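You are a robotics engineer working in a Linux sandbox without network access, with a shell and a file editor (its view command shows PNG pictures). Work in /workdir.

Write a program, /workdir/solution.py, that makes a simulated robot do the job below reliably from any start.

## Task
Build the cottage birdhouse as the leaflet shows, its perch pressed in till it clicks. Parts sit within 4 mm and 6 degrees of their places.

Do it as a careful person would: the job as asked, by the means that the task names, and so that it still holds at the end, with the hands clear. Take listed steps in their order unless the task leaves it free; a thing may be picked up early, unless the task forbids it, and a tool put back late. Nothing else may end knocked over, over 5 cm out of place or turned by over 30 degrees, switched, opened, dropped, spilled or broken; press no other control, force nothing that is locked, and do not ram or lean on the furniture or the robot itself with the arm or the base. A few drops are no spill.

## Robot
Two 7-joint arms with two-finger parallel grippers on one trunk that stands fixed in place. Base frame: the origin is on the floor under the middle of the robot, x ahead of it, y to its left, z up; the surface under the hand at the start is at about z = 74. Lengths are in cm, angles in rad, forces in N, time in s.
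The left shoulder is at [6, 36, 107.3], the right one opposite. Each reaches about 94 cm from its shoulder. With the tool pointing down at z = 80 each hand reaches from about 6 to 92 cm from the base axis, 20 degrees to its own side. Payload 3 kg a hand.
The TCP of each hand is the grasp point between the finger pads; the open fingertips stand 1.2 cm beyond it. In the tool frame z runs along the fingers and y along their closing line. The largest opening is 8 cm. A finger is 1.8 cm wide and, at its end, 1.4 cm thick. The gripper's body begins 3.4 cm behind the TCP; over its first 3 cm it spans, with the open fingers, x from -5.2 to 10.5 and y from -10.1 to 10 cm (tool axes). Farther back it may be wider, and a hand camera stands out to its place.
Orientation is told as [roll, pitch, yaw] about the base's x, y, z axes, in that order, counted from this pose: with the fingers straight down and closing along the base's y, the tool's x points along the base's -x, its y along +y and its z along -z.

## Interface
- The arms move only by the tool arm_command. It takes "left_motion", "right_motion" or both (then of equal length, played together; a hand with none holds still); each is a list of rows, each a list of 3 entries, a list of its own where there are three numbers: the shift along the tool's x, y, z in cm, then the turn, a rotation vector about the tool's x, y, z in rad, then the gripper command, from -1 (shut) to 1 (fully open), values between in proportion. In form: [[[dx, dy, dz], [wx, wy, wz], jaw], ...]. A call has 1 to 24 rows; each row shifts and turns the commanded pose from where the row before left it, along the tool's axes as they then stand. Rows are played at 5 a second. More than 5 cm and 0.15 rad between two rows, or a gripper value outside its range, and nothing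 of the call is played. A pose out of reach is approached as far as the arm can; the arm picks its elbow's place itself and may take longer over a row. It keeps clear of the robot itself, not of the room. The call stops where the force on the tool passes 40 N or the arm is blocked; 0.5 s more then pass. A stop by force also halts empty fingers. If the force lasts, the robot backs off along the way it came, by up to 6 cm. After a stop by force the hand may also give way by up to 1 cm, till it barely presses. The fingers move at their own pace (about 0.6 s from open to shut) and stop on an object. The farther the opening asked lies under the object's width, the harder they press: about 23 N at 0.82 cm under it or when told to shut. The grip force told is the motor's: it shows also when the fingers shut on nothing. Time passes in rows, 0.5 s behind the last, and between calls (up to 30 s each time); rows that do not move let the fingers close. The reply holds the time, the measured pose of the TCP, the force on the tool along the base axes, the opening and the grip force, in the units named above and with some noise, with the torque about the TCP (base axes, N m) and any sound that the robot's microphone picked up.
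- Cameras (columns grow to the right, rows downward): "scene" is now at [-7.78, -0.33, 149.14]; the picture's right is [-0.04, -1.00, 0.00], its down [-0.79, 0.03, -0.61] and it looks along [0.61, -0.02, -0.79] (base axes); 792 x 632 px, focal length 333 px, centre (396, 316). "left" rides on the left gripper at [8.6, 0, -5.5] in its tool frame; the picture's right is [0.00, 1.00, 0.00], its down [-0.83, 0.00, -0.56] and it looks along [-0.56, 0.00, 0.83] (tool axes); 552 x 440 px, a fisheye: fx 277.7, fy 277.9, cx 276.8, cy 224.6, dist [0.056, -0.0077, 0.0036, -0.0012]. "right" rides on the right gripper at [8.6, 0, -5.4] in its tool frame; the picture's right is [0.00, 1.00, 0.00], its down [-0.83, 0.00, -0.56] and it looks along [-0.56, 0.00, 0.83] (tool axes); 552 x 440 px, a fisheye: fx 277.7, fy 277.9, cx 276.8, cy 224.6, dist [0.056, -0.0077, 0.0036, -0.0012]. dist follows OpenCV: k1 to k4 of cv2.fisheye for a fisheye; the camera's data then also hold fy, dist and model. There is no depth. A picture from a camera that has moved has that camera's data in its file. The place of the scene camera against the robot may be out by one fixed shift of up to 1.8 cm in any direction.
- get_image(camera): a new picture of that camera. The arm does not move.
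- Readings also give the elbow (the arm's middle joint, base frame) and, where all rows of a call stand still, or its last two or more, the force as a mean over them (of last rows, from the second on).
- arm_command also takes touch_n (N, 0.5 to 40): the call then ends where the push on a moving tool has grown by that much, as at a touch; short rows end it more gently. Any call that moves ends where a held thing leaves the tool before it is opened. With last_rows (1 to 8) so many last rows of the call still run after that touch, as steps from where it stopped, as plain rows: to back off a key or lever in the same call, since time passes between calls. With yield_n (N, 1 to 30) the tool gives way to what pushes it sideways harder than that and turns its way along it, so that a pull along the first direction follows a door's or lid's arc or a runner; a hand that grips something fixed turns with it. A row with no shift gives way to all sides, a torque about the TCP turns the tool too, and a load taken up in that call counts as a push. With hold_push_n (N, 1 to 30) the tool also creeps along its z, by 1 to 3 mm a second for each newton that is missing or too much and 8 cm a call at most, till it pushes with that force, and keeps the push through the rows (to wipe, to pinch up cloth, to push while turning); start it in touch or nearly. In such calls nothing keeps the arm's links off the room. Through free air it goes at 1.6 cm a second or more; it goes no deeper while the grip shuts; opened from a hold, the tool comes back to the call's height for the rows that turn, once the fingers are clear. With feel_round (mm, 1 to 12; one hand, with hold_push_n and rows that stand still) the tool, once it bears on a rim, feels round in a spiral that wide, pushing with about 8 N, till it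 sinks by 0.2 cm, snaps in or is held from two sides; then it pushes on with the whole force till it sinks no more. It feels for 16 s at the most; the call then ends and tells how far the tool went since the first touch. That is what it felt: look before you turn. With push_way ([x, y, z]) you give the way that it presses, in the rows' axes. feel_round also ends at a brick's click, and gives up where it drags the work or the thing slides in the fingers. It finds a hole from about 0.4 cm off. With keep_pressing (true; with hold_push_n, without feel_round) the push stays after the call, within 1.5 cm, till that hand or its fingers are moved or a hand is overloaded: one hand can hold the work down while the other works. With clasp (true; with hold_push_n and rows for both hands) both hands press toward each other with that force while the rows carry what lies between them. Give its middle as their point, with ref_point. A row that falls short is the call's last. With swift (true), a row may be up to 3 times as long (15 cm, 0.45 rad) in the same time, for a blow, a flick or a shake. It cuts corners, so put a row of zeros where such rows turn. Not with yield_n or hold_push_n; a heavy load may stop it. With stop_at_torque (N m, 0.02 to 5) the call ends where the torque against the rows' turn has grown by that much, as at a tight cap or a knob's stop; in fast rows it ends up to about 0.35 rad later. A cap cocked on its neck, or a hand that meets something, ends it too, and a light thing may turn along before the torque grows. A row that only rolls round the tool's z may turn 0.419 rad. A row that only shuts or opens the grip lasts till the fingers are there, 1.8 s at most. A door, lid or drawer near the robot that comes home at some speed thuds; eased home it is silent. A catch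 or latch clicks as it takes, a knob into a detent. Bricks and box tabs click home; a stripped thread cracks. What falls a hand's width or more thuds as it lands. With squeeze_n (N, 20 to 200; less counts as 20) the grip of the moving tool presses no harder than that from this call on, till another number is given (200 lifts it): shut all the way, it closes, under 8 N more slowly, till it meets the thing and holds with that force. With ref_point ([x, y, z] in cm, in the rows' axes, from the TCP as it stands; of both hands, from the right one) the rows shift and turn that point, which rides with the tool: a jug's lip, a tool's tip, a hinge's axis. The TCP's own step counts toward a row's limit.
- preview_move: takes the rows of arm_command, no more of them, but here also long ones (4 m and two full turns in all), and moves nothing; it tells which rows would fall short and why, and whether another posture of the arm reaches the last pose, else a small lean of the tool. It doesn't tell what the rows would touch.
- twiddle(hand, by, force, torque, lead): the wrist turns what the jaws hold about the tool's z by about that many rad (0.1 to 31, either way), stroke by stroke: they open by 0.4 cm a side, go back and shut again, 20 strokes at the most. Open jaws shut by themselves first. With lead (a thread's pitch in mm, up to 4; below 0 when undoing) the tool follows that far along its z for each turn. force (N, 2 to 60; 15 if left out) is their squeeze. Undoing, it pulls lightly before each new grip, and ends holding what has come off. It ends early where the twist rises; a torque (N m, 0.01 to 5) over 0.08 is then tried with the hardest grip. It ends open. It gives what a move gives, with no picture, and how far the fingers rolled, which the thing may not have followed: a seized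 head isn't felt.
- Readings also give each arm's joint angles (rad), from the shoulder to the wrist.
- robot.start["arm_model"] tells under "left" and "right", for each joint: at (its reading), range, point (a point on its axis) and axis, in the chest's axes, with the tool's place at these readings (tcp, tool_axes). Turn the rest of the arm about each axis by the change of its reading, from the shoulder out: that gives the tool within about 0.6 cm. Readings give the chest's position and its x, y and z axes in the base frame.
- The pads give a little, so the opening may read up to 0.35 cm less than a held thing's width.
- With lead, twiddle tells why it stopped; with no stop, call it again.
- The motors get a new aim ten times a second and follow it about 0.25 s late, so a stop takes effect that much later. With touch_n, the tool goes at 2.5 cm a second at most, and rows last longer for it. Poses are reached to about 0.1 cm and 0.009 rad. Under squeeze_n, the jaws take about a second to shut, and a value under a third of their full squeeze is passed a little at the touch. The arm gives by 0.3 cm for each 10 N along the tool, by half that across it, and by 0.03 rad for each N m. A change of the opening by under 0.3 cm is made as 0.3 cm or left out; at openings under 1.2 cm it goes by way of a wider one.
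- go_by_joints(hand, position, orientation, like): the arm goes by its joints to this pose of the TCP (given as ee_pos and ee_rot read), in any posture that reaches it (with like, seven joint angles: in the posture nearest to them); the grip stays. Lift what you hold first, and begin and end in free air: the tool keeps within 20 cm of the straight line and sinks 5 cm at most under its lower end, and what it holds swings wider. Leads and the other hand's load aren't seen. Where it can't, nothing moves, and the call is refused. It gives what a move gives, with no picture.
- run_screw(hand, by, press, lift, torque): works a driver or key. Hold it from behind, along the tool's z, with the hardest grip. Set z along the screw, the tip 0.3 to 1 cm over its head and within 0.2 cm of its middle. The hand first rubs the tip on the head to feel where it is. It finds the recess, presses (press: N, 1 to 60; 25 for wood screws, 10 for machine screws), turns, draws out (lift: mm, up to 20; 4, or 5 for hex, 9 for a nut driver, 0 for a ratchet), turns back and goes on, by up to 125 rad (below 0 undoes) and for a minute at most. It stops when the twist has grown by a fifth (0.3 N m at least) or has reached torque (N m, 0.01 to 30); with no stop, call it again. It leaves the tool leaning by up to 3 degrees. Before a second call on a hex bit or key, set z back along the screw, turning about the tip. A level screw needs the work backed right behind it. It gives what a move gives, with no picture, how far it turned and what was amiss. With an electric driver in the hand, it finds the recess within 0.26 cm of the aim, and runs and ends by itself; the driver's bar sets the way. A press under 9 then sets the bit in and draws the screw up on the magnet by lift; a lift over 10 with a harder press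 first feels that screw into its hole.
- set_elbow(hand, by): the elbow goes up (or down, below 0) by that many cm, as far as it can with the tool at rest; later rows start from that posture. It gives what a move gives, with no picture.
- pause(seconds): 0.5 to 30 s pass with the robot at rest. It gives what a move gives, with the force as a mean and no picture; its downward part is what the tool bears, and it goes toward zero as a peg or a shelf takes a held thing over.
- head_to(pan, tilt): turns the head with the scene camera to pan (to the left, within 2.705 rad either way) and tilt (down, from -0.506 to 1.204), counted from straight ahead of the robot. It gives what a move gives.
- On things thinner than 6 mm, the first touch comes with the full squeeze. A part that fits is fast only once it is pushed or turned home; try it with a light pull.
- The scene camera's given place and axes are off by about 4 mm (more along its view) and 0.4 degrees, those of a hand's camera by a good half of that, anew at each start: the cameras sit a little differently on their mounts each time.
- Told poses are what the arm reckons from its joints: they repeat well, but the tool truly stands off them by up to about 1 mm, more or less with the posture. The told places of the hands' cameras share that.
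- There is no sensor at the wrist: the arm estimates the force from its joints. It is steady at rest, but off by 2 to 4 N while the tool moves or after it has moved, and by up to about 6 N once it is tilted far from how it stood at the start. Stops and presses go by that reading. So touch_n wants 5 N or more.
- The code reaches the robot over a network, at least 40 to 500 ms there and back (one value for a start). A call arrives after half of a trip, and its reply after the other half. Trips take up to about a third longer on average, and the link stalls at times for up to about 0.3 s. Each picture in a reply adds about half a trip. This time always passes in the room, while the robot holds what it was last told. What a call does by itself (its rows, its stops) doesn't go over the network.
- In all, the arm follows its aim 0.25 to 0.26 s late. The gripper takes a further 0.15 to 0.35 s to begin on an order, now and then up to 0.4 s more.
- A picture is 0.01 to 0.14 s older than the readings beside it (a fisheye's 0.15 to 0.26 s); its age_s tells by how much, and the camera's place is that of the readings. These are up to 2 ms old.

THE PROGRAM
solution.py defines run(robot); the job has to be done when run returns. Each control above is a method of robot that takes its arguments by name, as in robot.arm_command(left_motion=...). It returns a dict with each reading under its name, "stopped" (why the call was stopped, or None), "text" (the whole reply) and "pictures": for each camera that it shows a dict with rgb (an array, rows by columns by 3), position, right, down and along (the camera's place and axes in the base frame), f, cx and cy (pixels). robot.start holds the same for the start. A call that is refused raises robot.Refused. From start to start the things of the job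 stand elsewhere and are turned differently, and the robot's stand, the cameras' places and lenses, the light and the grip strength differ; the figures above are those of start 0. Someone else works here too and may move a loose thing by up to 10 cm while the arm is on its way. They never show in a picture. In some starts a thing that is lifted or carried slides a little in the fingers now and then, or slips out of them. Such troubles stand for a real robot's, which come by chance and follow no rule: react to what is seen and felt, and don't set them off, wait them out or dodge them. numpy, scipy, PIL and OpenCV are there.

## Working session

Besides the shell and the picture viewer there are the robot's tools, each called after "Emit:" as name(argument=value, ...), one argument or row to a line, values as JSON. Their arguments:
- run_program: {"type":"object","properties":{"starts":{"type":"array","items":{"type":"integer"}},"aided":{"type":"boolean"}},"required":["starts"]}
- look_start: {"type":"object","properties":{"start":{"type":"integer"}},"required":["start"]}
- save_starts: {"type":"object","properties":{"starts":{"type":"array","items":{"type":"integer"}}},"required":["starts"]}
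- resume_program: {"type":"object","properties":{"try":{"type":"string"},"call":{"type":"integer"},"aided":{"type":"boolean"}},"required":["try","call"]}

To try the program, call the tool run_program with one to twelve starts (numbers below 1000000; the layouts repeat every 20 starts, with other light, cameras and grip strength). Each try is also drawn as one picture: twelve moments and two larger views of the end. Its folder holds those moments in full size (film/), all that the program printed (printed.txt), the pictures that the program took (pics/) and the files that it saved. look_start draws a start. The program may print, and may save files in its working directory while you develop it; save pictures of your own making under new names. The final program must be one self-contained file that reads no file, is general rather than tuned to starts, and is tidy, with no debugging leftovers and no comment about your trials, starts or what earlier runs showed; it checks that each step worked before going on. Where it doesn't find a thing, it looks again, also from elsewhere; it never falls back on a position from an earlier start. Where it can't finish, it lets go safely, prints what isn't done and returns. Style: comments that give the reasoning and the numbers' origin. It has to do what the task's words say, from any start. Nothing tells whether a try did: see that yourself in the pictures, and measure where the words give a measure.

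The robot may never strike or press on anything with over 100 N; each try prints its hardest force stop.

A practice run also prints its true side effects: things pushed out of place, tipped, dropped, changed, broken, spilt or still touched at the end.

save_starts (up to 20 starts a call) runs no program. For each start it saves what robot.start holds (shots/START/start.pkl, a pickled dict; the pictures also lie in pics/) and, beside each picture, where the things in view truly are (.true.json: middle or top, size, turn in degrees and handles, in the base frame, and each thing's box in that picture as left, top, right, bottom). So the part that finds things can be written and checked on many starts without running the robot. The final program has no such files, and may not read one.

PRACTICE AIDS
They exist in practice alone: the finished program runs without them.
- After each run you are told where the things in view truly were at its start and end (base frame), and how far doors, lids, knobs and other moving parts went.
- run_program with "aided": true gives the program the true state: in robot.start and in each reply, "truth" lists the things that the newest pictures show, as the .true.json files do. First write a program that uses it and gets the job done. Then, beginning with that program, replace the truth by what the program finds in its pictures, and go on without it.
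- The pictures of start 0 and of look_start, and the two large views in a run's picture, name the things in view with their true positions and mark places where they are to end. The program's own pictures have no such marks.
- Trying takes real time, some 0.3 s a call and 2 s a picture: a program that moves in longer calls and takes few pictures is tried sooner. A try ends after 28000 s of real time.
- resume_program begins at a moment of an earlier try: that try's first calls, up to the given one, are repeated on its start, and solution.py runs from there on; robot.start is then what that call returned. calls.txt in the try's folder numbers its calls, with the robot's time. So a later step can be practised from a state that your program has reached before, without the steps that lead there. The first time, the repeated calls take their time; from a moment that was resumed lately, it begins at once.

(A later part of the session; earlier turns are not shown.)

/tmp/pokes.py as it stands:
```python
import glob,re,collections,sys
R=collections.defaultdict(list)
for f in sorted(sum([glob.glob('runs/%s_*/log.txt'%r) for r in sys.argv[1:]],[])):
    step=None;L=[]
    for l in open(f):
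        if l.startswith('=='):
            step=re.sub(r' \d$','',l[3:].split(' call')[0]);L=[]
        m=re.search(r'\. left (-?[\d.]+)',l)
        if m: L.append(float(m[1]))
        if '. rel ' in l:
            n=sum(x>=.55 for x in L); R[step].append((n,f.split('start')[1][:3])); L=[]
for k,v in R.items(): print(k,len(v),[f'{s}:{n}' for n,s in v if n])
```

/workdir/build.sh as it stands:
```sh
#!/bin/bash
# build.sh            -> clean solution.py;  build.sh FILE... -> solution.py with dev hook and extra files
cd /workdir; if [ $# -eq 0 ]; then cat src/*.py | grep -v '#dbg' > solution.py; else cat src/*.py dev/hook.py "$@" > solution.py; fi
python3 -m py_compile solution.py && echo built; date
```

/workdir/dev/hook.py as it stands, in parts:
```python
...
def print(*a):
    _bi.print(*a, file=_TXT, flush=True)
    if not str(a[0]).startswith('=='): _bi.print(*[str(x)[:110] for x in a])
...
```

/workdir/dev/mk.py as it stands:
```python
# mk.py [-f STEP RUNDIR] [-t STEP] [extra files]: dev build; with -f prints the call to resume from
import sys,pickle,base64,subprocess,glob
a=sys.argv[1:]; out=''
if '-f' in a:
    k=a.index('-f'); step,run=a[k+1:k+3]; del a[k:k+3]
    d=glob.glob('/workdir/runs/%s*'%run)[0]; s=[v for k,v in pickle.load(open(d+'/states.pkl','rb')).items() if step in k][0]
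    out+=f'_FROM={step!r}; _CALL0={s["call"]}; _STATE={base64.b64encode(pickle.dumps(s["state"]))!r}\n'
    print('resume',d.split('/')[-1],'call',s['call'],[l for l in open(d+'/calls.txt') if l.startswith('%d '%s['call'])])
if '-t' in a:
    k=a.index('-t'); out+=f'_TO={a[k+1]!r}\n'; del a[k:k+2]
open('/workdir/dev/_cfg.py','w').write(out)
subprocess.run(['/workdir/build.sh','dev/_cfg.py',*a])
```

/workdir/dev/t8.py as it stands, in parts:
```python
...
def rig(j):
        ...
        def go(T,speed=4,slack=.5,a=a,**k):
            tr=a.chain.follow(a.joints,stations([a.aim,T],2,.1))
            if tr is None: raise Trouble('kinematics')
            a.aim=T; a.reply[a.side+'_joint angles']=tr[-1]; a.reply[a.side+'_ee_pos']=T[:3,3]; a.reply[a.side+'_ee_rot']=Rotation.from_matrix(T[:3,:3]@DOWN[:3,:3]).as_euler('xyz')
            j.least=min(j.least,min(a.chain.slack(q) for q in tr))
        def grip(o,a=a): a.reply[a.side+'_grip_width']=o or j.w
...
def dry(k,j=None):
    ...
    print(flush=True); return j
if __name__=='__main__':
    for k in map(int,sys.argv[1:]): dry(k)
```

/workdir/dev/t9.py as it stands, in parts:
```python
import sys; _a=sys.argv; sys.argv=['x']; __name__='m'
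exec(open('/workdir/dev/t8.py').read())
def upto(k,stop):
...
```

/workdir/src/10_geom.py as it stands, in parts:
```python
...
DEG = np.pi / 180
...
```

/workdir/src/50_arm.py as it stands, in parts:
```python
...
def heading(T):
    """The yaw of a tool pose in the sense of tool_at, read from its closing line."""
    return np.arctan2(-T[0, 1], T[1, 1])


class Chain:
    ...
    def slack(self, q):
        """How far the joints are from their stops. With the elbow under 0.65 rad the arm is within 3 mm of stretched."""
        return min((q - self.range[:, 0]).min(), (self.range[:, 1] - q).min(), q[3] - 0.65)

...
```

```bash
cd /workdir && cat > /tmp/d18.py <<'E'
exec(open('/workdir/dev/t8.py').read().split("if __name__")[0].replace("j.least=min(j.least,","(min(a.chain.slack(q) for q in tr)<.05) and print('\\n',a.side,T[:3,3].round(1),round(heading(T)/DEG),round(T[2,2],2),tr[-1].round(2),min(tr,key=a.chain.slack).round(2),file=sys.stderr); j.least=min(j.least,"))
def dbg(*a):
    if a[0]=='plan' and a[1]=='finch': print(*a,file=sys.stderr)
j=dry(18)
E
python3 /tmp/d18.py
```

```text
18: site [53. -1.] -90 ['perch'] 22s (finch slack -0.06) 
 right [ 34.7 -19.7  94.4] 10 -0.94 [-0.34 -1.21  1.29  3.    1.4   0.94 -0.44] [-0.34 -1.21  1.29  3.    1.4   0.94 -0.44]

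 right [ 34.7 -19.7  86.4] 10 -0.94 [-0.51 -1.09  1.66  2.95  1.78  0.78 -0.61] [-0.36 -1.18  1.36  3.    1.47  0.9  -0.47]
plan finch right 8.9 0 [ 30.917 -35.454  75.6  ] -11 -135

 right [ 36.7 -38.2 103.6] -135 -0.91 [-0.33 -0.92  0.1   2.99  0.59  0.92  1.77] [-0.14 -0.57  0.05  3.1   0.87  0.47  1.5 ]
plan finch right 2.3 0 [ 36.8   -38.074  75.6  ] 45 150
plan finch right 2.9 0 [55.5  -1.   97.35] 60 90
```

```bash
cd /workdir && python3 dev/mk.py
```

```text
built
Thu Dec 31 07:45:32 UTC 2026
```

Emit:
run_program(
  starts=[231,232,233,234,235,236,237,238,239,240,241,242],
  aided=true,
)

```text
start 231: the program ran to its end; ended at 1181 s after 589 calls; force stops 0; side effects: none; picture: runs/033_start231/film.png
truly, at the start (base frame, cm): birdhouse base middle [57.5, -8.5, 75.1], turned -90.0 degrees; nest plug middle [52.3, -26.2, 75.5], turned 147.0 degrees; seed cake middle [48.0, -60.6, 75.5], turned 116.0 degrees; corner post middle [41.0, 28.1, 80.8], turned -81.0 degrees; corner post middle [46.7, 29.1, 80.8], turned -81.0 degrees; corner post middle [52.4, 30.0, 80.8], turned -81.0 degrees; corner post middle [58.2, 30.9, 80.8], turned -81.0 degrees; window wall middle [44.8, 14.1, 80.3], turned -86.0 degrees; window wall middle [50.7, 14.5, 80.3], turned -86.0 degrees; entrance wall middle [56.3, 14.8, 82.9], turned -86.0 degrees; gable wall middle [62.4, 15.2, 82.9], turned -86.0 degrees; picket fence middle [41.6, -39.3, 77.4], turned -99.0 degrees; picket fence middle [46.7, -40.1, 77.4], turned -99.0 degrees; birdhouse roof middle [73.4, -39.6, 79.0], turned -16.0 degrees; carved finch middle [31.3, -50.9, 74.9], turned -28.0 degrees; perch middle [39.9, -19.5, 74.6], turned -112.0 degrees
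truly, at the end (base frame, cm): birdhouse base middle [53.1, -5.0, 75.1], turned -90.0 degrees; nest plug middle [55.5, -5.1, 76.3], turned -170.0 degrees; seed cake middle [45.4, -5.1, 76.3], turned -176.0 degrees; corner post middle [50.6, 0.5, 80.8], turned 92.0 degrees; corner post middle [50.6, -10.5, 80.8], turned 179.0 degrees; corner post middle [60.6, 0.5, 80.8], turned 178.0 degrees; corner post middle [60.6, -10.5, 80.8], turned -179.0 degrees; window wall middle [55.6, -10.5, 81.7], turned -180.0 degrees; window wall middle [55.6, 0.5, 81.7], turned -180.0 degrees; entrance wall middle [50.1, -5.0, 84.3], turned -90.0 degrees; gable wall middle [60.6, -4.9, 84.3], turned -90.0 degrees; picket fence middle [44.8, -11.0, 77.6], turned 90.0 degrees; picket fence middle [44.8, 1.0, 77.6], turned 90.0 degrees; birdhouse roof middle [55.7, -5.0, 90.0], turned -90.0 degrees; carved finch middle [55.7, -4.6, 96.4], turned -90.0 degrees; perch middle [47.9, -5.0, 82.2], turned -90.0 degrees
The birdhouse is built.

start 232: the program ran to its end; ended at 1231 s after 647 calls; force stops 0; side effects: none; picture: runs/033_start232/film.png
truly, at the start (base frame, cm): birdhouse base middle [58.9, 6.2, 75.1], turned 107.0 degrees; nest plug middle [64.3, -36.6, 75.5], turned 147.0 degrees; seed cake middle [40.3, -36.7, 75.5], turned 92.0 degrees; corner post middle [49.4, 48.0, 80.8], turned -101.0 degrees; corner post middle [55.1, 46.9, 80.8], turned -101.0 degrees; corner post middle [60.8, 45.8, 80.8], turned -101.0 degrees; corner post middle [66.5, 44.8, 80.8], turned -101.0 degrees; window wall middle [49.4, 29.3, 80.3], turned -83.0 degrees; window wall middle [55.4, 30.0, 80.3], turned -83.0 degrees; entrance wall middle [60.9, 30.6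, 82.9], turned -83.0 degrees; gable wall middle [67.0, 31.3, 82.9], turned -83.0 degrees; picket fence middle [49.5, -28.0, 77.4], turned -78.0 degrees; picket fence middle [54.6, -26.9, 77.4], turned -78.0 degrees; birdhouse roof middle [80.4, -22.2, 79.0], turned -158.0 degrees; carved finch middle [56.3, -12.3, 74.9], turned -118.0 degrees; perch middle [47.5, -12.4, 74.6], turned -101.0 degrees
truly, at the end (base frame, cm): birdhouse base middle [53.2, 3.0, 75.1], turned -90.0 degrees; nest plug middle [55.7, 3.0, 76.3], turned -158.0 degrees; seed cake middle [45.5, 3.0, 76.3], turned -179.0 degrees; corner post middle [50.6, 8.5, 80.8], turned -180.0 degrees; corner post middle [50.6, -2.5, 80.8], turned 180.0 degrees; corner post middle [60.7, 8.5, 80.8], turned 179.0 degrees; corner post middle [60.7, -2.5, 80.8], turned -89.0 degrees; window wall middle [55.7, -2.5, 81.7], turned 179.0 degrees; window wall middle [55.7, 8.5, 81.7], turned 180.0 degrees; entrance wall middle [50.2, 3.0, 84.3], turned -90.0 degrees; gable wall middle [60.7, 2.9, 84.3], turned -90.0 degrees; picket fence middle [44.8, -3.0, 77.6], turned -90.0 degrees; picket fence middle [44.8, 9.0, 77.6], turned 90.0 degrees; birdhouse roof middle [55.7, 3.0, 90.0], turned 90.0 degrees; carved finch middle [55.6, 3.3, 96.4], turned -90.0 degrees; perch middle [47.9, 3.0, 82.2], turned -90.0 degrees
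The birdhouse is built.

start 233: the program ran to its end; ended at 1224 s after 635 calls; force stops 0; side effects: none; picture: runs/033_start233/film.png
truly, at the start (base frame, cm): birdhouse base middle [72.4, -7.3, 75.1], turned -25.0 degrees; nest plug middle [49.7, -48.0, 75.5], turned 79.0 degrees; seed cake middle [43.4, -56.8, 75.5], turned 92.0 degrees; corner post middle [54.7, 36.2, 80.8], turned -91.0 degrees; corner post middle [60.5, 36.1, 80.8], turned -91.0 degrees; corner post middle [66.3, 36.0, 80.8], turned -91.0 degrees; corner post middle [72.1, 35.9, 80.8], turned -91.0 degrees; window wall middle [59.4, 16.9, 80.3], turned -78.0 degrees; window wall middle [65.2, 18.2, 80.3], turned -78.0 degrees; entrance wall middle [70.6, 19.4, 82.9], turned -78.0 degrees; gable wall middle [76.7, 20.7, 82.9], turned -78.0 degrees; picket fence middle [46.1, -30.8, 77.4], turned -111.0 degrees; picket fence middle [51.0, -32.7, 77.4], turned -111.0 degrees; birdhouse roof middle [72.5, -35.8, 79.0], turned 144.0 degrees; carved finch middle [44.5, -11.8, 74.9], turned -177.0 degrees; perch middle [53.8, -10.2, 74.6], turned -116.0 degrees
truly, at the end (base frame, cm): birdhouse base middle [51.1, -1.0, 75.1], turned -90.0 degrees; nest plug middle [53.6, -1.0, 76.3], turned 95.0 degrees; seed cake middle [43.3, -1.1, 76.3], turned 150.0 degrees; corner post middle [58.6, -6.5, 80.8], turned -179.0 degrees; corner post middle [58.6, 4.5, 80.8], turned 178.0 degrees; corner post middle [48.6, -6.5, 80.8], turned 178.0 degrees; corner post middle [48.6, 4.5, 80.8], turned -178.0 degrees; window wall middle [53.6, -6.5, 81.7], turned 180.0 degrees; window wall middle [53.6, 4.5, 81.7], turned -180.0 degrees; entrance wall middle [48.1,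 -0.9, 84.3], turned -90.0 degrees; gable wall middle [58.6, -1.0, 84.3], turned -90.0 degrees; picket fence middle [42.8, -7.0, 77.6], turned 90.0 degrees; picket fence middle [42.8, 5.0, 77.6], turned 90.0 degrees; birdhouse roof middle [53.6, -1.0, 90.0], turned 90.0 degrees; carved finch middle [53.6, -0.5, 96.4], turned -89.0 degrees; perch middle [45.8, -0.9, 82.2], turned -90.0 degrees
The birdhouse is built.

start 234: the program ran to its end; ended at 1379 s after 671 calls; force stops 0; side effects: none; picture: runs/033_start234/film.png
truly, at the start (base frame, cm): birdhouse base middle [68.1, -7.1, 75.1], turned -5.0 degrees; nest plug middle [42.9, -57.3, 75.5], turned 137.0 degrees; seed cake middle [44.7, -49.5, 75.5], turned -93.0 degrees; corner post middle [44.2, 31.7, 80.8], turned -103.0 degrees; corner post middle [49.8, 30.4, 80.8], turned -103.0 degrees; corner post middle [55.5, 29.1, 80.8], turned -103.0 degrees; corner post middle [61.1, 27.8, 80.8], turned -103.0 degrees; window wall middle [54.1, 13.7, 80.3], turned -83.0 degrees; window wall middle [60.1, 14.4, 80.3], turned -83.0 degrees; entrance wall middle [65.6, 15.1, 82.9], turned -83.0 degrees; gable wall middle [71.7, 15.8, 82.9], turned -83.0 degrees; picket fence middle [54.6, -39.7, 77.4], turned -91.0 degrees; picket fence middle [59.8, -39.8, 77.4], turned -91.0 degrees; birdhouse roof middle [77.6, -50.4, 79.0], turned 65.0 degrees; carved finch middle [71.1, -24.1, 74.9], turned -169.0 degrees; perch middle [50.0, -16.1, 74.6], turned -84.0 degrees
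truly, at the end (base frame, cm): birdhouse base middle [53.1, -5.2, 75.1], turned -90.0 degrees; nest plug middle [55.6, -5.3, 76.3], turned 139.0 degrees; seed cake middle [45.4, -5.2, 76.3], turned -68.0 degrees; corner post middle [60.6, -10.7, 80.8], turned -180.0 degrees; corner post middle [60.6, 0.3, 80.8], turned 178.0 degrees; corner post middle [50.5, -10.6, 80.8], turned 179.0 degrees; corner post middle [50.6, 0.4, 80.8], turned 179.0 degrees; window wall middle [55.6, -10.7, 81.7], turned 179.0 degrees; window wall middle [55.6, 0.4, 81.7], turned 179.0 degrees; entrance wall middle [50.1, -5.2, 84.3], turned -90.0 degrees; gable wall middle [60.6, -5.2, 84.3], turned -90.0 degrees; picket fence middle [44.7, -11.1, 77.6], turned 90.0 degrees; picket fence middle [44.8, 0.9, 77.6], turned 89.0 degrees; birdhouse roof middle [55.7, -5.2, 90.0], turned 89.0 degrees; carved finch middle [55.6, -4.8, 96.4], turned -90.0 degrees; perch middle [47.8, -5.1, 82.2], turned -90.0 degrees
The birdhouse is built.

start 235: the program ran to its end; ended at 1416 s after 775 calls; force stops 0; side effects: none; picture: runs/033_start235/film.png
truly, at the start (base frame, cm): birdhouse base middle [69.8, 6.2, 75.1], turned -113.0 degrees; nest plug middle [65.8, -40.4, 75.5], turned 30.0 degrees; seed cake middle [46.1, -41.2, 75.5], turned -63.0 degrees; corner post middle [50.8, 45.2, 80.8], turned -101.0 degrees; corner post middle [56.5, 44.1, 80.8], turned -101.0 degrees; corner post middle [62.2, 43.0, 80.8], turned -101.0 degrees; corner post middle [67.9, 41.9, 80.8], turned -101.0 degrees; window wall middle [51.6, 30.3, 80.3], turned -98.0 degrees; window wall middle [57.5, 29.5, 80.3], turned -98.0 degrees; entrance wall middle [63.0, 28.8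, 82.9], turned -98.0 degrees; gable wall middle [69.1, 27.9, 82.9], turned -98.0 degrees; picket fence middle [50.1, -22.7, 77.4], turned -87.0 degrees; picket fence middle [55.3, -22.4, 77.4], turned -87.0 degrees; birdhouse roof middle [71.2, -21.4, 79.0], turned 50.0 degrees; carved finch middle [47.1, 7.5, 74.9], turned 59.0 degrees; perch middle [49.1, 0.8, 74.6], turned -107.0 degrees
truly, at the end (base frame, cm): birdhouse base middle [53.5, -0.9, 75.1], turned -90.0 degrees; seed cake middle [45.8, -0.9, 76.3], turned 3.0 degrees; corner post middle [61.0, -6.4, 80.8], turned -180.0 degrees; corner post middle [51.0, -6.4, 80.8], turned 180.0 degrees; corner post middle [51.0, 4.6, 80.8], turned -90.0 degrees; window wall middle [56.0, -6.4, 81.7], turned 180.0 degrees; entrance wall middle [50.5, -0.9, 84.3], turned -90.0 degrees; picket fence middle [45.3, -6.9, 77.6], turned -90.0 degrees; picket fence middle [45.2, 5.1, 77.6], turned -90.0 degrees; birdhouse roof middle [56.1, -0.9, 90.0], turned 90.0 degrees; carved finch middle [56.1, -0.5, 96.4], turned -90.0 degrees; perch middle [48.3, -0.9, 82.2], turned -90.0 degrees; post rack middle [59.4, 43.6, 75.1], turned -101.0 degrees; wall rack middle [60.5, 29.1, 75.3], turned -98.0 degrees; trim rack middle [52.9, -25.8, 75.0], turned -87.0 degrees
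The birdhouse is built.

start 236: the program ran to its end; ended at 1178 s after 611 calls; force stops 0; side effects: none; picture: runs/033_start236/film.png
truly, at the start (base frame, cm): birdhouse base middle [57.1, 1.8, 75.1], turned -126.0 degrees; nest plug middle [40.5, -43.7, 75.5], turned 127.0 degrees; seed cake middle [71.2, -54.8, 75.5], turned -111.0 degrees; corner post middle [58.5, 38.6, 80.8], turned -84.0 degrees; corner post middle [64.2, 39.2, 80.8], turned -84.0 degrees; corner post middle [70.0, 39.9, 80.8], turned -84.0 degrees; corner post middle [75.7, 40.5, 80.8], turned -84.0 degrees; window wall middle [42.6, 24.7, 80.3], turned -91.0 degrees; window wall middle [48.6, 24.6, 80.3], turned -91.0 degrees; entrance wall middle [54.1, 24.5, 82.9], turned -91.0 degrees; gable wall middle [60.3, 24.4, 82.9], turned -91.0 degrees; picket fence middle [44.0, -27.0, 77.4], turned -77.0 degrees; picket fence middle [49.0, -25.8, 77.4], turned -77.0 degrees; birdhouse roof middle [67.7, -28.9, 79.0], turned 112.0 degrees; carved finch middle [55.5, -53.2, 74.9], turned 142.0 degrees; perch middle [52.4, -18.0, 74.6], turned -103.0 degrees
truly, at the end (base frame, cm): birdhouse base middle [53.0, -1.1, 75.1], turned -90.0 degrees; nest plug middle [55.5, -1.0, 76.3], turned -125.0 degrees; seed cake middle [45.3, -1.1, 76.3], turned -50.0 degrees; corner post middle [60.5, -6.5, 80.8], turned -180.0 degrees; corner post middle [60.5, 4.5, 80.8], turned -180.0 degrees; corner post middle [71.9, 27.1, 75.1], turned -67.0 degrees; corner post middle [75.8, 40.5, 80.8], turned -83.0 degrees; window wall middle [42.6, 24.7, 80.3], turned -91.0 degrees; window wall middle [48.6, 24.6, 80.3], turned -91.0 degrees; entrance wall middle [54.1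, 24.5, 82.9], turned -91.0 degrees; gable wall middle [60.3, 24.4, 82.9], turned -91.0 degrees; picket fence middle [44.0, -27.0, 77.4], turned -77.0 degrees; picket fence middle [49.0, -25.8, 77.4], turned -77.0 degrees; birdhouse roof middle [67.7, -28.9, 79.0], turned 112.0 degrees; carved finch middle [55.5, -53.2, 74.9], turned 142.0 degrees; perch middle [52.4, -18.0, 74.6], turned -103.0 degrees
seed cake: the seed cake does not stay put
corner post 3: the corner post has slipped out of the fingers
corner post 3: the corner post has slipped out of the fingers
corner post 3: there is no way to take the corner post
corner post 3: there is no way to take the corner post
corner post 3: there is no way to take the corner post
corner post 3: there is no way to take the corner post
corner post 3: there is no way to take the corner post
Not done: corner post 3, corner post 4, gable wall, window wall 1, window wall 2, entrance wall, perch, picket

start 237: the program ran to its end; ended at 1232 s after 644 calls; force stops 0; side effects: none; picture: runs/033_start237/film.png
truly, at the start (base frame, cm): birdhouse base middle [64.2, -24.2, 75.1], turned 173.0 degrees; nest plug middle [56.3, -65.5, 75.5], turned -49.0 degrees; seed cake middle [36.4, -53.1, 75.5], turned -92.0 degrees; corner post middle [47.2, 25.4, 80.8], turned -100.0 degrees; corner post middle [52.9, 24.4, 80.8], turned -100.0 degrees; corner post middle [58.6, 23.4, 80.8], turned -100.0 degrees; corner post middle [64.4, 22.4, 80.8], turned -100.0 degrees; window wall middle [40.7, 4.4, 80.3], turned -78.0 degrees; window wall middle [46.5, 5.7, 80.3], turned -78.0 degrees; entrance wall middle [52.0, 6.8, 82.9], turned -78.0 degrees; gable wall middle [58.0, 8.1, 82.9], turned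 -78.0 degrees; picket fence middle [41.3, -38.7, 77.4], turned -89.0 degrees; picket fence middle [46.5, -38.5, 77.4], turned -89.0 degrees; birdhouse roof middle [68.1, -49.4, 79.0], turned 57.0 degrees; carved finch middle [34.2, -33.2, 74.9], turned 75.0 degrees; perch middle [47.9, -22.2, 74.6], turned -74.0 degrees
truly, at the end (base frame, cm): birdhouse base middle [53.7, -12.8, 75.1], turned -90.0 degrees; nest plug middle [56.2, -12.8, 76.3], turned 29.0 degrees; seed cake middle [46.0, -12.9, 76.3], turned -139.0 degrees; corner post middle [51.2, -7.4, 80.8], turned -179.0 degrees; corner post middle [51.3, -18.3, 80.8], turned -179.0 degrees; corner post middle [61.2, -7.3, 80.8], turned -180.0 degrees; corner post middle [61.3, -18.3, 80.8], turned -180.0 degrees; window wall middle [56.2, -18.3, 81.7], turned -180.0 degrees; window wall middle [56.1, -7.3, 81.7], turned -180.0 degrees; entrance wall middle [50.7, -12.9, 84.3], turned -90.0 degrees; gable wall middle [61.3, -12.8, 84.3], turned -90.0 degrees; picket fence middle [45.5, -18.9, 77.6], turned 90.0 degrees; picket fence middle [45.4, -6.9, 77.6], turned 90.0 degrees; birdhouse roof middle [56.3, -12.9, 90.0], turned 90.0 degrees; carved finch middle [56.3, -12.4, 96.4], turned -89.0 degrees; perch middle [48.5, -12.9, 82.2], turned -90.0 degrees
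The birdhouse is built.

start 238: the program ran to its end; ended at 1518 s after 724 calls; force stops 0; side effects: none; picture: runs/033_start238/film.png
truly, at the start (base frame, cm): birdhouse base middle [50.9, 7.6, 75.1], turned 82.0 degrees; nest plug middle [39.4, -37.2, 75.5], turned 101.0 degrees; seed cake middle [34.8, -50.3, 75.5], turned -27.0 degrees; corner post middle [47.8, 42.7, 80.8], turned -83.0 degrees; corner post middle [53.5, 43.5, 80.8], turned -83.0 degrees; corner post middle [59.3, 44.2, 80.8], turned -83.0 degrees; corner post middle [65.1, 44.9, 80.8], turned -83.0 degrees; window wall middle [47.7, 27.7, 80.3], turned -91.0 degrees; window wall middle [53.7, 27.6, 80.3], turned -91.0 degrees; entrance wall middle [59.3, 27.5, 82.9], turned -91.0 degrees; gable wall middle [65.4, 27.4, 82.9], turned -91.0 degrees; picket fence middle [34.7, -19.7, 77.4], turned -80.0 degrees; picket fence middle [39.8, -18.8, 77.4], turned -80.0 degrees; birdhouse roof middle [55.8, -28.7, 79.0], turned 169.0 degrees; carved finch middle [31.9, -35.9, 74.9], turned -101.0 degrees; perch middle [45.7, -6.3, 74.6], turned -87.0 degrees
truly, at the end (base frame, cm): birdhouse base middle [53.3, -0.9, 75.1], turned -89.0 degrees; nest plug middle [55.7, -0.9, 76.3], turned 175.0 degrees; seed cake middle [45.5, -1.0, 76.3], turned 129.0 degrees; corner post middle [50.7, 4.5, 80.8], turned -177.0 degrees; corner post middle [50.8, -6.4, 80.8], turned 179.0 degrees; corner post middle [60.7, 4.6, 80.8], turned 178.0 degrees; corner post middle [60.8, -6.4, 80.8], turned -178.0 degrees; window wall middle [55.8, -6.4, 81.7], turned -180.0 degrees; window wall middle [55.7, 4.6, 81.7], turned -179.0 degrees; entrance wall middle [50.3, -1.0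, 84.3], turned -89.0 degrees; gable wall middle [60.7, -0.8, 84.3], turned -90.0 degrees; picket fence middle [45.0, -7.0, 77.6], turned -89.0 degrees; picket fence middle [44.9, 5.0, 77.6], turned -90.0 degrees; birdhouse roof middle [55.8, -0.9, 90.0], turned 91.0 degrees; carved finch middle [55.7, -0.5, 96.4], turned -89.0 degrees; perch middle [48.1, -1.0, 82.2], turned -89.0 degrees
picket fence 1: the picket fence does not stay put
picket fence 1: the picket fence does not stay put
The birdhouse is built.

start 239: the program ran to its end; ended at 1295 s after 640 calls; force stops 0; side effects: none; picture: runs/033_start239/film.png
truly, at the start (base frame, cm): birdhouse base middle [64.1, -2.5, 75.1], turned -114.0 degrees; nest plug middle [58.7, -40.6, 75.5], turned -166.0 degrees; seed cake middle [50.7, -54.5, 75.5], turned 26.0 degrees; corner post middle [49.5, 33.3, 80.8], turned -79.0 degrees; corner post middle [55.2, 34.5, 80.8], turned -79.0 degrees; corner post middle [60.9, 35.6, 80.8], turned -79.0 degrees; corner post middle [66.6, 36.7, 80.8], turned -79.0 degrees; window wall middle [46.9, 19.6, 80.3], turned -93.0 degrees; window wall middle [52.9, 19.3, 80.3], turned -93.0 degrees; entrance wall middle [58.4, 18.9, 82.9], turned -93.0 degrees; gable wall middle [64.6, 18.6, 82.9], turned -93.0 degrees; picket fence middle [46.2, -28.5, 77.4], turned -93.0 degrees; picket fence middle [51.4, -28.8, 77.4], turned -93.0 degrees; birdhouse roof middle [77.9, -31.6, 79.0], turned -77.0 degrees; carved finch middle [61.3, -23.4, 74.9], turned 3.0 degrees; perch middle [46.1, -14.5, 74.6], turned -74.0 degrees
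truly, at the end (base frame, cm): birdhouse base middle [53.0, -0.9, 75.1], turned -90.0 degrees; nest plug middle [55.5, -0.9, 76.3], turned -106.0 degrees; seed cake middle [45.3, -0.9, 76.3], turned 49.0 degrees; corner post middle [60.5, -6.4, 80.8], turned -179.0 degrees; corner post middle [60.6, 4.6, 80.8], turned 178.0 degrees; corner post middle [50.5, -6.3, 80.8], turned 179.0 degrees; corner post middle [50.5, 4.6, 80.8], turned 180.0 degrees; window wall middle [55.5, -6.4, 81.7], turned 179.0 degrees; window wall middle [55.5, 4.6, 81.7], turned 180.0 degrees; entrance wall middle [50.0, -0.9, 84.3], turned -90.0 degrees; gable wall middle [60.5, -0.9, 84.3], turned -90.0 degrees; picket fence middle [44.6, -6.9, 77.6], turned 89.0 degrees; picket fence middle [44.7, 5.2, 77.6], turned 90.0 degrees; birdhouse roof middle [55.6, -0.9, 90.0], turned -90.0 degrees; carved finch middle [55.7, -0.5, 96.4], turned -91.0 degrees; perch middle [47.8, -0.9, 82.2], turned -90.0 degrees
base: the base has slipped out of the fingers
The birdhouse is built.

start 240: the program ran to its end; ended at 2078 s after 893 calls; force stops 0; side effects: none; picture: runs/033_start240/film.png
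truly, at the start (base frame, cm): birdhouse base middle [65.3, 2.4, 75.1], turned -2.0 degrees; nest plug middle [36.4, -45.1, 75.5], turned 44.0 degrees; seed cake middle [32.3, -13.9, 75.5], turned -149.0 degrees; corner post middle [35.7, 41.5, 80.8], turned -107.0 degrees; corner post middle [41.3, 39.8, 80.8], turned -107.0 degrees; corner post middle [46.8, 38.0, 80.8], turned -107.0 degrees; corner post middle [52.3, 36.3, 80.8], turned -107.0 degrees; window wall middle [31.3, 20.7, 80.3], turned -89.0 degrees; window wall middle [37.3, 20.9, 80.3], turned -89.0 degrees; entrance wall middle [42.8, 20.9, 82.9], turned -89.0 degrees; gable wall middle [49.0, 21.1, 82.9], turned -89.0 degrees; picket fence middle [34.3, -27.7, 77.4], turned -98.0 degrees; picket fence middle [39.5, -28.5, 77.4], turned -98.0 degrees; birdhouse roof middle [54.9, -31.1, 79.0], turned 178.0 degrees; carved finch middle [43.6, -6.1, 74.9], turned 55.0 degrees; perch middle [43.1, -13.6, 74.6], turned -100.0 degrees
truly, at the end (base frame, cm): birdhouse base middle [53.1, 3.0, 75.1], turned -90.0 degrees; nest plug middle [55.7, 3.0, 76.3], turned 180.0 degrees; seed cake middle [45.4, 2.9, 76.3], turned -129.0 degrees; corner post middle [60.6, -2.5, 80.8], turned -179.0 degrees; corner post middle [60.6, 8.6, 80.8], turned 179.0 degrees; corner post middle [50.6, -2.5, 80.8], turned -180.0 degrees; corner post middle [50.6, 8.5, 80.8], turned -180.0 degrees; window wall middle [55.7, -2.5, 81.7], turned 0.0 degrees; window wall middle [55.7, 8.6, 81.7], turned -180.0 degrees; entrance wall middle [50.1, 3.1, 84.3], turned -90.0 degrees; gable wall middle [60.6, 3.1, 84.3], turned -90.0 degrees; picket fence middle [34.3, -27.7, 77.4], turned -98.0 degrees; picket fence middle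 [39.5, -28.5, 77.4], turned -98.0 degrees; birdhouse roof middle [54.9, -31.1, 79.0], turned 178.0 degrees; carved finch middle [63.0, -14.9, 74.9], turned 90.0 degrees; perch middle [47.8, 3.1, 82.2], turned -90.0 degrees
seed cake: the seed cake does not stay put
picket fence 1: the picket fence does not stay put
picket fence 1: the picket fence does not stay put
picket fence 1: the picket fence does not stay put
picket fence 1: the picket fence does not stay put
picket fence 1: the picket fence does not stay put
picket fence 1: the picket fence does not stay put
picket fence 1: the picket fence does not stay put
Not done: picket fence 1, picket fence 2, roof, finch, turn of the finch

start 241: the program ran to its end; ended at 1160 s after 602 calls; force stops 0; side effects: none; picture: runs/033_start241/film.png
truly, at the start (base frame, cm): birdhouse base middle [52.7, -8.3, 75.1], turned 43.0 degrees; nest plug middle [33.9, -56.3, 75.5], turned 89.0 degrees; seed cake middle [40.3, -62.3, 75.5], turned -120.0 degrees; corner post middle [38.4, 30.0, 80.8], turned -99.0 degrees; corner post middle [44.2, 29.1, 80.8], turned -99.0 degrees; corner post middle [49.9, 28.1, 80.8], turned -99.0 degrees; corner post middle [55.6, 27.1, 80.8], turned -99.0 degrees; window wall middle [37.1, 14.8, 80.3], turned -88.0 degrees; window wall middle [43.1, 15.0, 80.3], turned -88.0 degrees; entrance wall middle [48.6, 15.2, 82.9], turned -88.0 degrees; gable wall middle [54.8, 15.4, 82.9], turned -88.0 degrees; picket fence middle [39.3, -39.0, 77.4], turned -107.0 degrees; picket fence middle [44.3, -40.6, 77.4], turned -107.0 degrees; birdhouse roof middle [61.2, -35.9, 79.0], turned -34.0 degrees; carved finch middle [30.8, -8.8, 74.9], turned 115.0 degrees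; perch middle [33.5, -19.7, 74.6], turned -87.0 degrees
truly, at the end (base frame, cm): birdhouse base middle [57.0, -4.9, 75.1], turned -90.0 degrees; nest plug middle [59.5, -4.9, 76.3], turned 120.0 degrees; seed cake middle [49.3, -5.0, 76.3], turned -114.0 degrees; corner post middle [64.5, -10.4, 80.8], turned -179.0 degrees; corner post middle [64.5, 0.6, 80.8], turned 180.0 degrees; corner post middle [54.5, -10.5, 80.8], turned -90.0 degrees; corner post middle [54.4, 0.5, 80.8], turned -89.0 degrees; window wall middle [59.5, -10.4, 81.7], turned -180.0 degrees; window wall middle [59.5, 0.6, 81.7], turned -179.0 degrees; entrance wall middle [54.0, -5.0, 84.3], turned -89.0 degrees; gable wall middle [64.5, -4.9, 84.3], turned -89.0 degrees; picket fence middle [48.7, -11.0, 77.6], turned 90.0 degrees; picket fence middle [48.6, 1.0, 77.6], turned -90.0 degrees; birdhouse roof middle [59.5, -4.9, 90.0], turned -89.0 degrees; carved finch middle [59.5, -4.5, 96.4], turned -90.0 degrees; perch middle [51.8, -5.0, 82.2], turned -89.0 degrees
The birdhouse is built.

start 242: the program ran to its end; ended at 1324 s after 621 calls; force stops 0; side effects: none; picture: runs/033_start242/film.png
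truly, at the start (base frame, cm): birdhouse base middle [51.2, -5.5, 75.1], turned 86.0 degrees; nest plug middle [44.4, -58.4, 75.5], turned -88.0 degrees; seed cake middle [51.8, -24.3, 75.5], turned 169.0 degrees; corner post middle [47.0, 32.8, 80.8], turned -69.0 degrees; corner post middle [52.4, 34.9, 80.8], turned -69.0 degrees; corner post middle [57.8, 36.9, 80.8], turned -69.0 degrees; corner post middle [63.2, 39.0, 80.8], turned -69.0 degrees; window wall middle [27.2, 18.2, 80.3], turned -98.0 degrees; window wall middle [33.1, 17.3, 80.3], turned -98.0 degrees; entrance wall middle [38.6, 16.5, 82.9], turned -98.0 degrees; gable wall middle [44.7, 15.6, 82.9], turned -98.0 degrees; picket fence middle [30.0, -36.6, 77.4], turned -55.0 degrees; picket fence middle [34.3, -33.6, 77.4], turned -55.0 degrees; birdhouse roof middle [59.3, -37.7, 79.0], turned -171.0 degrees; carved finch middle [36.6, -52.6, 74.9], turned 40.0 degrees; perch middle [28.7, -9.5, 74.6], turned -71.0 degrees
truly, at the end (base frame, cm): birdhouse base middle [53.9, -3.1, 75.1], turned -90.0 degrees; nest plug middle [56.3, -3.2, 76.3], turned -104.0 degrees; seed cake middle [46.1, -3.1, 76.3], turned 144.0 degrees; corner post middle [61.3, -8.7, 80.8], turned 180.0 degrees; corner post middle [61.4, 2.3, 80.8], turned -180.0 degrees; corner post middle [51.3, -8.6, 80.8], turned 180.0 degrees; corner post middle [51.4, 2.3, 80.8], turned 180.0 degrees; window wall middle [56.3, -8.7, 81.7], turned 0.0 degrees; window wall middle [56.3, 2.3, 81.7], turned 180.0 degrees; entrance wall middle [50.9, -3.2, 84.3], turned -90.0 degrees; gable wall middle [61.4, -3.2, 84.3], turned -90.0 degrees; picket fence middle [45.6, -9.1, 77.6], turned 90.0 degrees; picket fence middle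 [45.6, 2.9, 77.6], turned 90.0 degrees; birdhouse roof middle [56.5, -3.2, 90.0], turned 90.0 degrees; carved finch middle [56.5, -2.8, 96.4], turned -90.0 degrees; perch middle [48.6, -3.2, 82.2], turned -90.0 degrees
base: the base has slipped out of the fingers
The birdhouse is built.
```

```bash
cd /workdir; awk '/== picket fence 1/{c++} c==1' runs/033_start240/log.txt | grep -v " fit " | cut -c1-200 | head -22; echo; awk '/== seed cake/{c++} c==1' runs/033_start240/log.txt | grep -v " fit " | cut -c1-200 | head -18; echo; awk '/== seed cake/{c++} c==1' runs/033_start236/log.txt | grep -v " fit " | cut -c1-200 | head -18
```

```text
== picket fence 1 call 503 clock 992.5 993.7 cpu 87
   . plan picket fence right 11.4 2 [ 34.404 -27.881  79.4  ] 172 0
   . locate 72 picket fence 0.83 0.9 [2.34 2.44 2.32 2.43] True
   . plan picket fence right 10.8 4 [ 39.502 -28.43   79.296] 172 0
   . detour None [0, 0, np.float64(0.8727836172549026), 0, np.float64(4.7811781665708235)]
   . locate 73 picket fence 0.91 0.86 [2.33 2.41 2.33 2.39] True
   . plan picket fence right 11.7 2 [ 34.361 -27.72   79.315] 172 0
   . locate 74 picket fence 0.87 0.89 [2.3  2.43 2.3  2.43] True
   . plan picket fence right 10.7 4 [ 39.488 -28.446  79.296] 172 0
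   . detour None [0, 0, np.float64(0.8820320451309549), 0, np.float64(4.793719839496171)]
   . locate 75 picket fence 0.87 0.86 [2.28 2.4  2.28 2.4 ] True
   . plan picket fence right 11.7 2 [ 34.376 -27.715  79.299] 172 0
   . locate 76 picket fence 0.89 0.9 [2.31 2.45 2.33 2.45] True
picket fence 1: the picket fence does not stay put

== seed cake call 83 clock 90.8 185.8 cpu 44
   . plan seed cake right 3.1 1 [ 32.303 -13.814  76.85 ] -30 60
   . locate 14 seed cake 0.88 0.89 [2.64 2.28 2.65 2.29] True
   . plan seed cake right 3.0 1 [ 32.349 -13.887  76.851] 40 60
   . locate 15 seed cake 0.85 0.89 [2.61 2.25 2.63 2.27] True
   . plan seed cake right 3.0 1 [ 32.356 -13.875  76.851] 31 60
   . locate 16 seed cake 0.85 0.89 [2.62 2.26 2.62 2.26] True
   . plan seed cake right 3.0 1 [ 32.35  -13.876  76.85 ] -10 60
   . locate 17 seed cake 0.88 0.86 [2.59 2.13 2.6  2.13] True
   . plan seed cake right 3.0 1 [ 32.364 -13.886  76.85 ] -16 60
   . locate 18 seed cake 0.85 0.87 [2.58 2.16 2.59 2.16] True
seed cake: the seed cake does not stay put

== seed cake call 62 clock 94.7 138.7 cpu 43
   . plan seed cake right 1.4 0 [ 71.218 -54.762  76.85 ] -10 60
   . locate 13 seed cake 0.87 0.87 [2.6  2.21 2.61 2.21] True
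   . plan seed cake right 1.4 0 [ 71.171 -54.797  76.852] -2 60
   . locate 14 seed cake 0.87 0.88 [2.61 2.17 2.63 2.17] True
   . plan seed cake right 1.4 0 [ 71.166 -54.789  76.853] -12 60
   . locate 15 seed cake 0.88 0.89 [2.66 2.22 2.66 2.22] True
   . plan seed cake right 1.4 0 [ 71.165 -54.801  76.853] 1 60
   . locate 16 seed cake 0.87 0.77 [2.39 2.03 2.4  2.04] True
   . plan seed cake right 1.4 0 [ 71.183 -54.787  76.853] -9 60
   . locate 17 seed cake 0.91 0.89 [2.69 2.22 2.7  2.22] True
seed cake: the seed cake does not stay put
```

```bash
cd /workdir && awk '/== corner post 3/{c++} c>=1 && c<=3' runs/033_start236/log.txt | grep -v " fit \|changed by as" | cut -c1-220 | head -40; python3 /tmp/pokes.py 033
```

```text
== corner post 3 call 242 clock 469.8 420.1 cpu 59
   . plan corner post left 0.8 0 [69.939 39.897 85.156] 7 -90
   . locate 42 corner post 0.95 0.7 [2.36 2.36] True
   . width corner post 2.2 [ 0.6 -1.6 -1.2] 44.2
   . call 255 arm_command stopped: stopped in row 4 (left hand): the held thing left the tool; the commanded pose is now the measured one | []
corner post 3: the corner post has slipped out of the fingers
   . seek corner post [43, 44, 45, 46] 0.98 0.88 (array([70. , 39.9, 80.8]), array([-0., -0.,  1.]), False)
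== corner post 3 call 272 clock 523.2 471.7 cpu 68
   . plan corner post left 0.8 0 [69.977 39.865 85.163] 7 -90
   . locate 47 corner post 0.86 0.71 [2.28 2.1  2.28 2.1 ] True
   . width corner post 2.2 [ 1.8 -1.4 -2. ] 44.2
   . call 286 arm_command stopped: stopped in row 6 (left hand): the held thing left the tool; the commanded pose is now the measured one | ['heard: thud']
corner post 3: the corner post has slipped out of the fingers
   . seek corner post [48, 49, 50, 51] 0.83 0.94 (array([72.9, 23.8, 75.1]), array([-0., -1., -0.]), True)
== corner post 3 call 304 clock 590.1 471.7 cpu 77
   . plan corner post left 1.3 0 [74.144 23.516 75.815] -11 0
   . locate 52 corner post 0.69 0.96 [2.62 2.51 2.62 2.51] True
   . width corner post 2.12 [ 1.7  0.  -1.9] 44.0
   . locate 53 corner post 0.81 0.97 [2.6  2.54 2.74 2.63] True
   . plan corner post left 1.3 0 [76.012 26.915 75.835] 0 0
   . locate 54 corner post 0.67 0.96 [2.59 2.52 2.58 2.52] True
   . width corner post 2.12 [ 1.9 -1.9 -1.4] 44.6
   . locate 55 corner post 0.82 0.96 [2.51 2.51 2.75 2.5 ] True
   . plan corner post left 1.3 0 [76.052 26.921 75.837] 0 0
   . locate 56 corner post 0.86 0.97 [2.79 2.64 2.79 2.64] True
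   . width corner post 2.12 [ 1.8 -1.1 -1.3] 44.2
   . locate 57 corner post 0.87 0.96 [2.8  2.66 2.68 2.55] True
corner post 3: there is no way to take the corner post
seed cake 12 []
nest plug 12 []
corner post 46 ['235:3', '235:10']
gable wall 11 []
window wall 22 []
entrance wall 11 ['234:1']
picket fence 20 ['232:3', '233:1', '234:5', '237:3', '241:1']
roof 10 []
finch 10 ['235:3']
```

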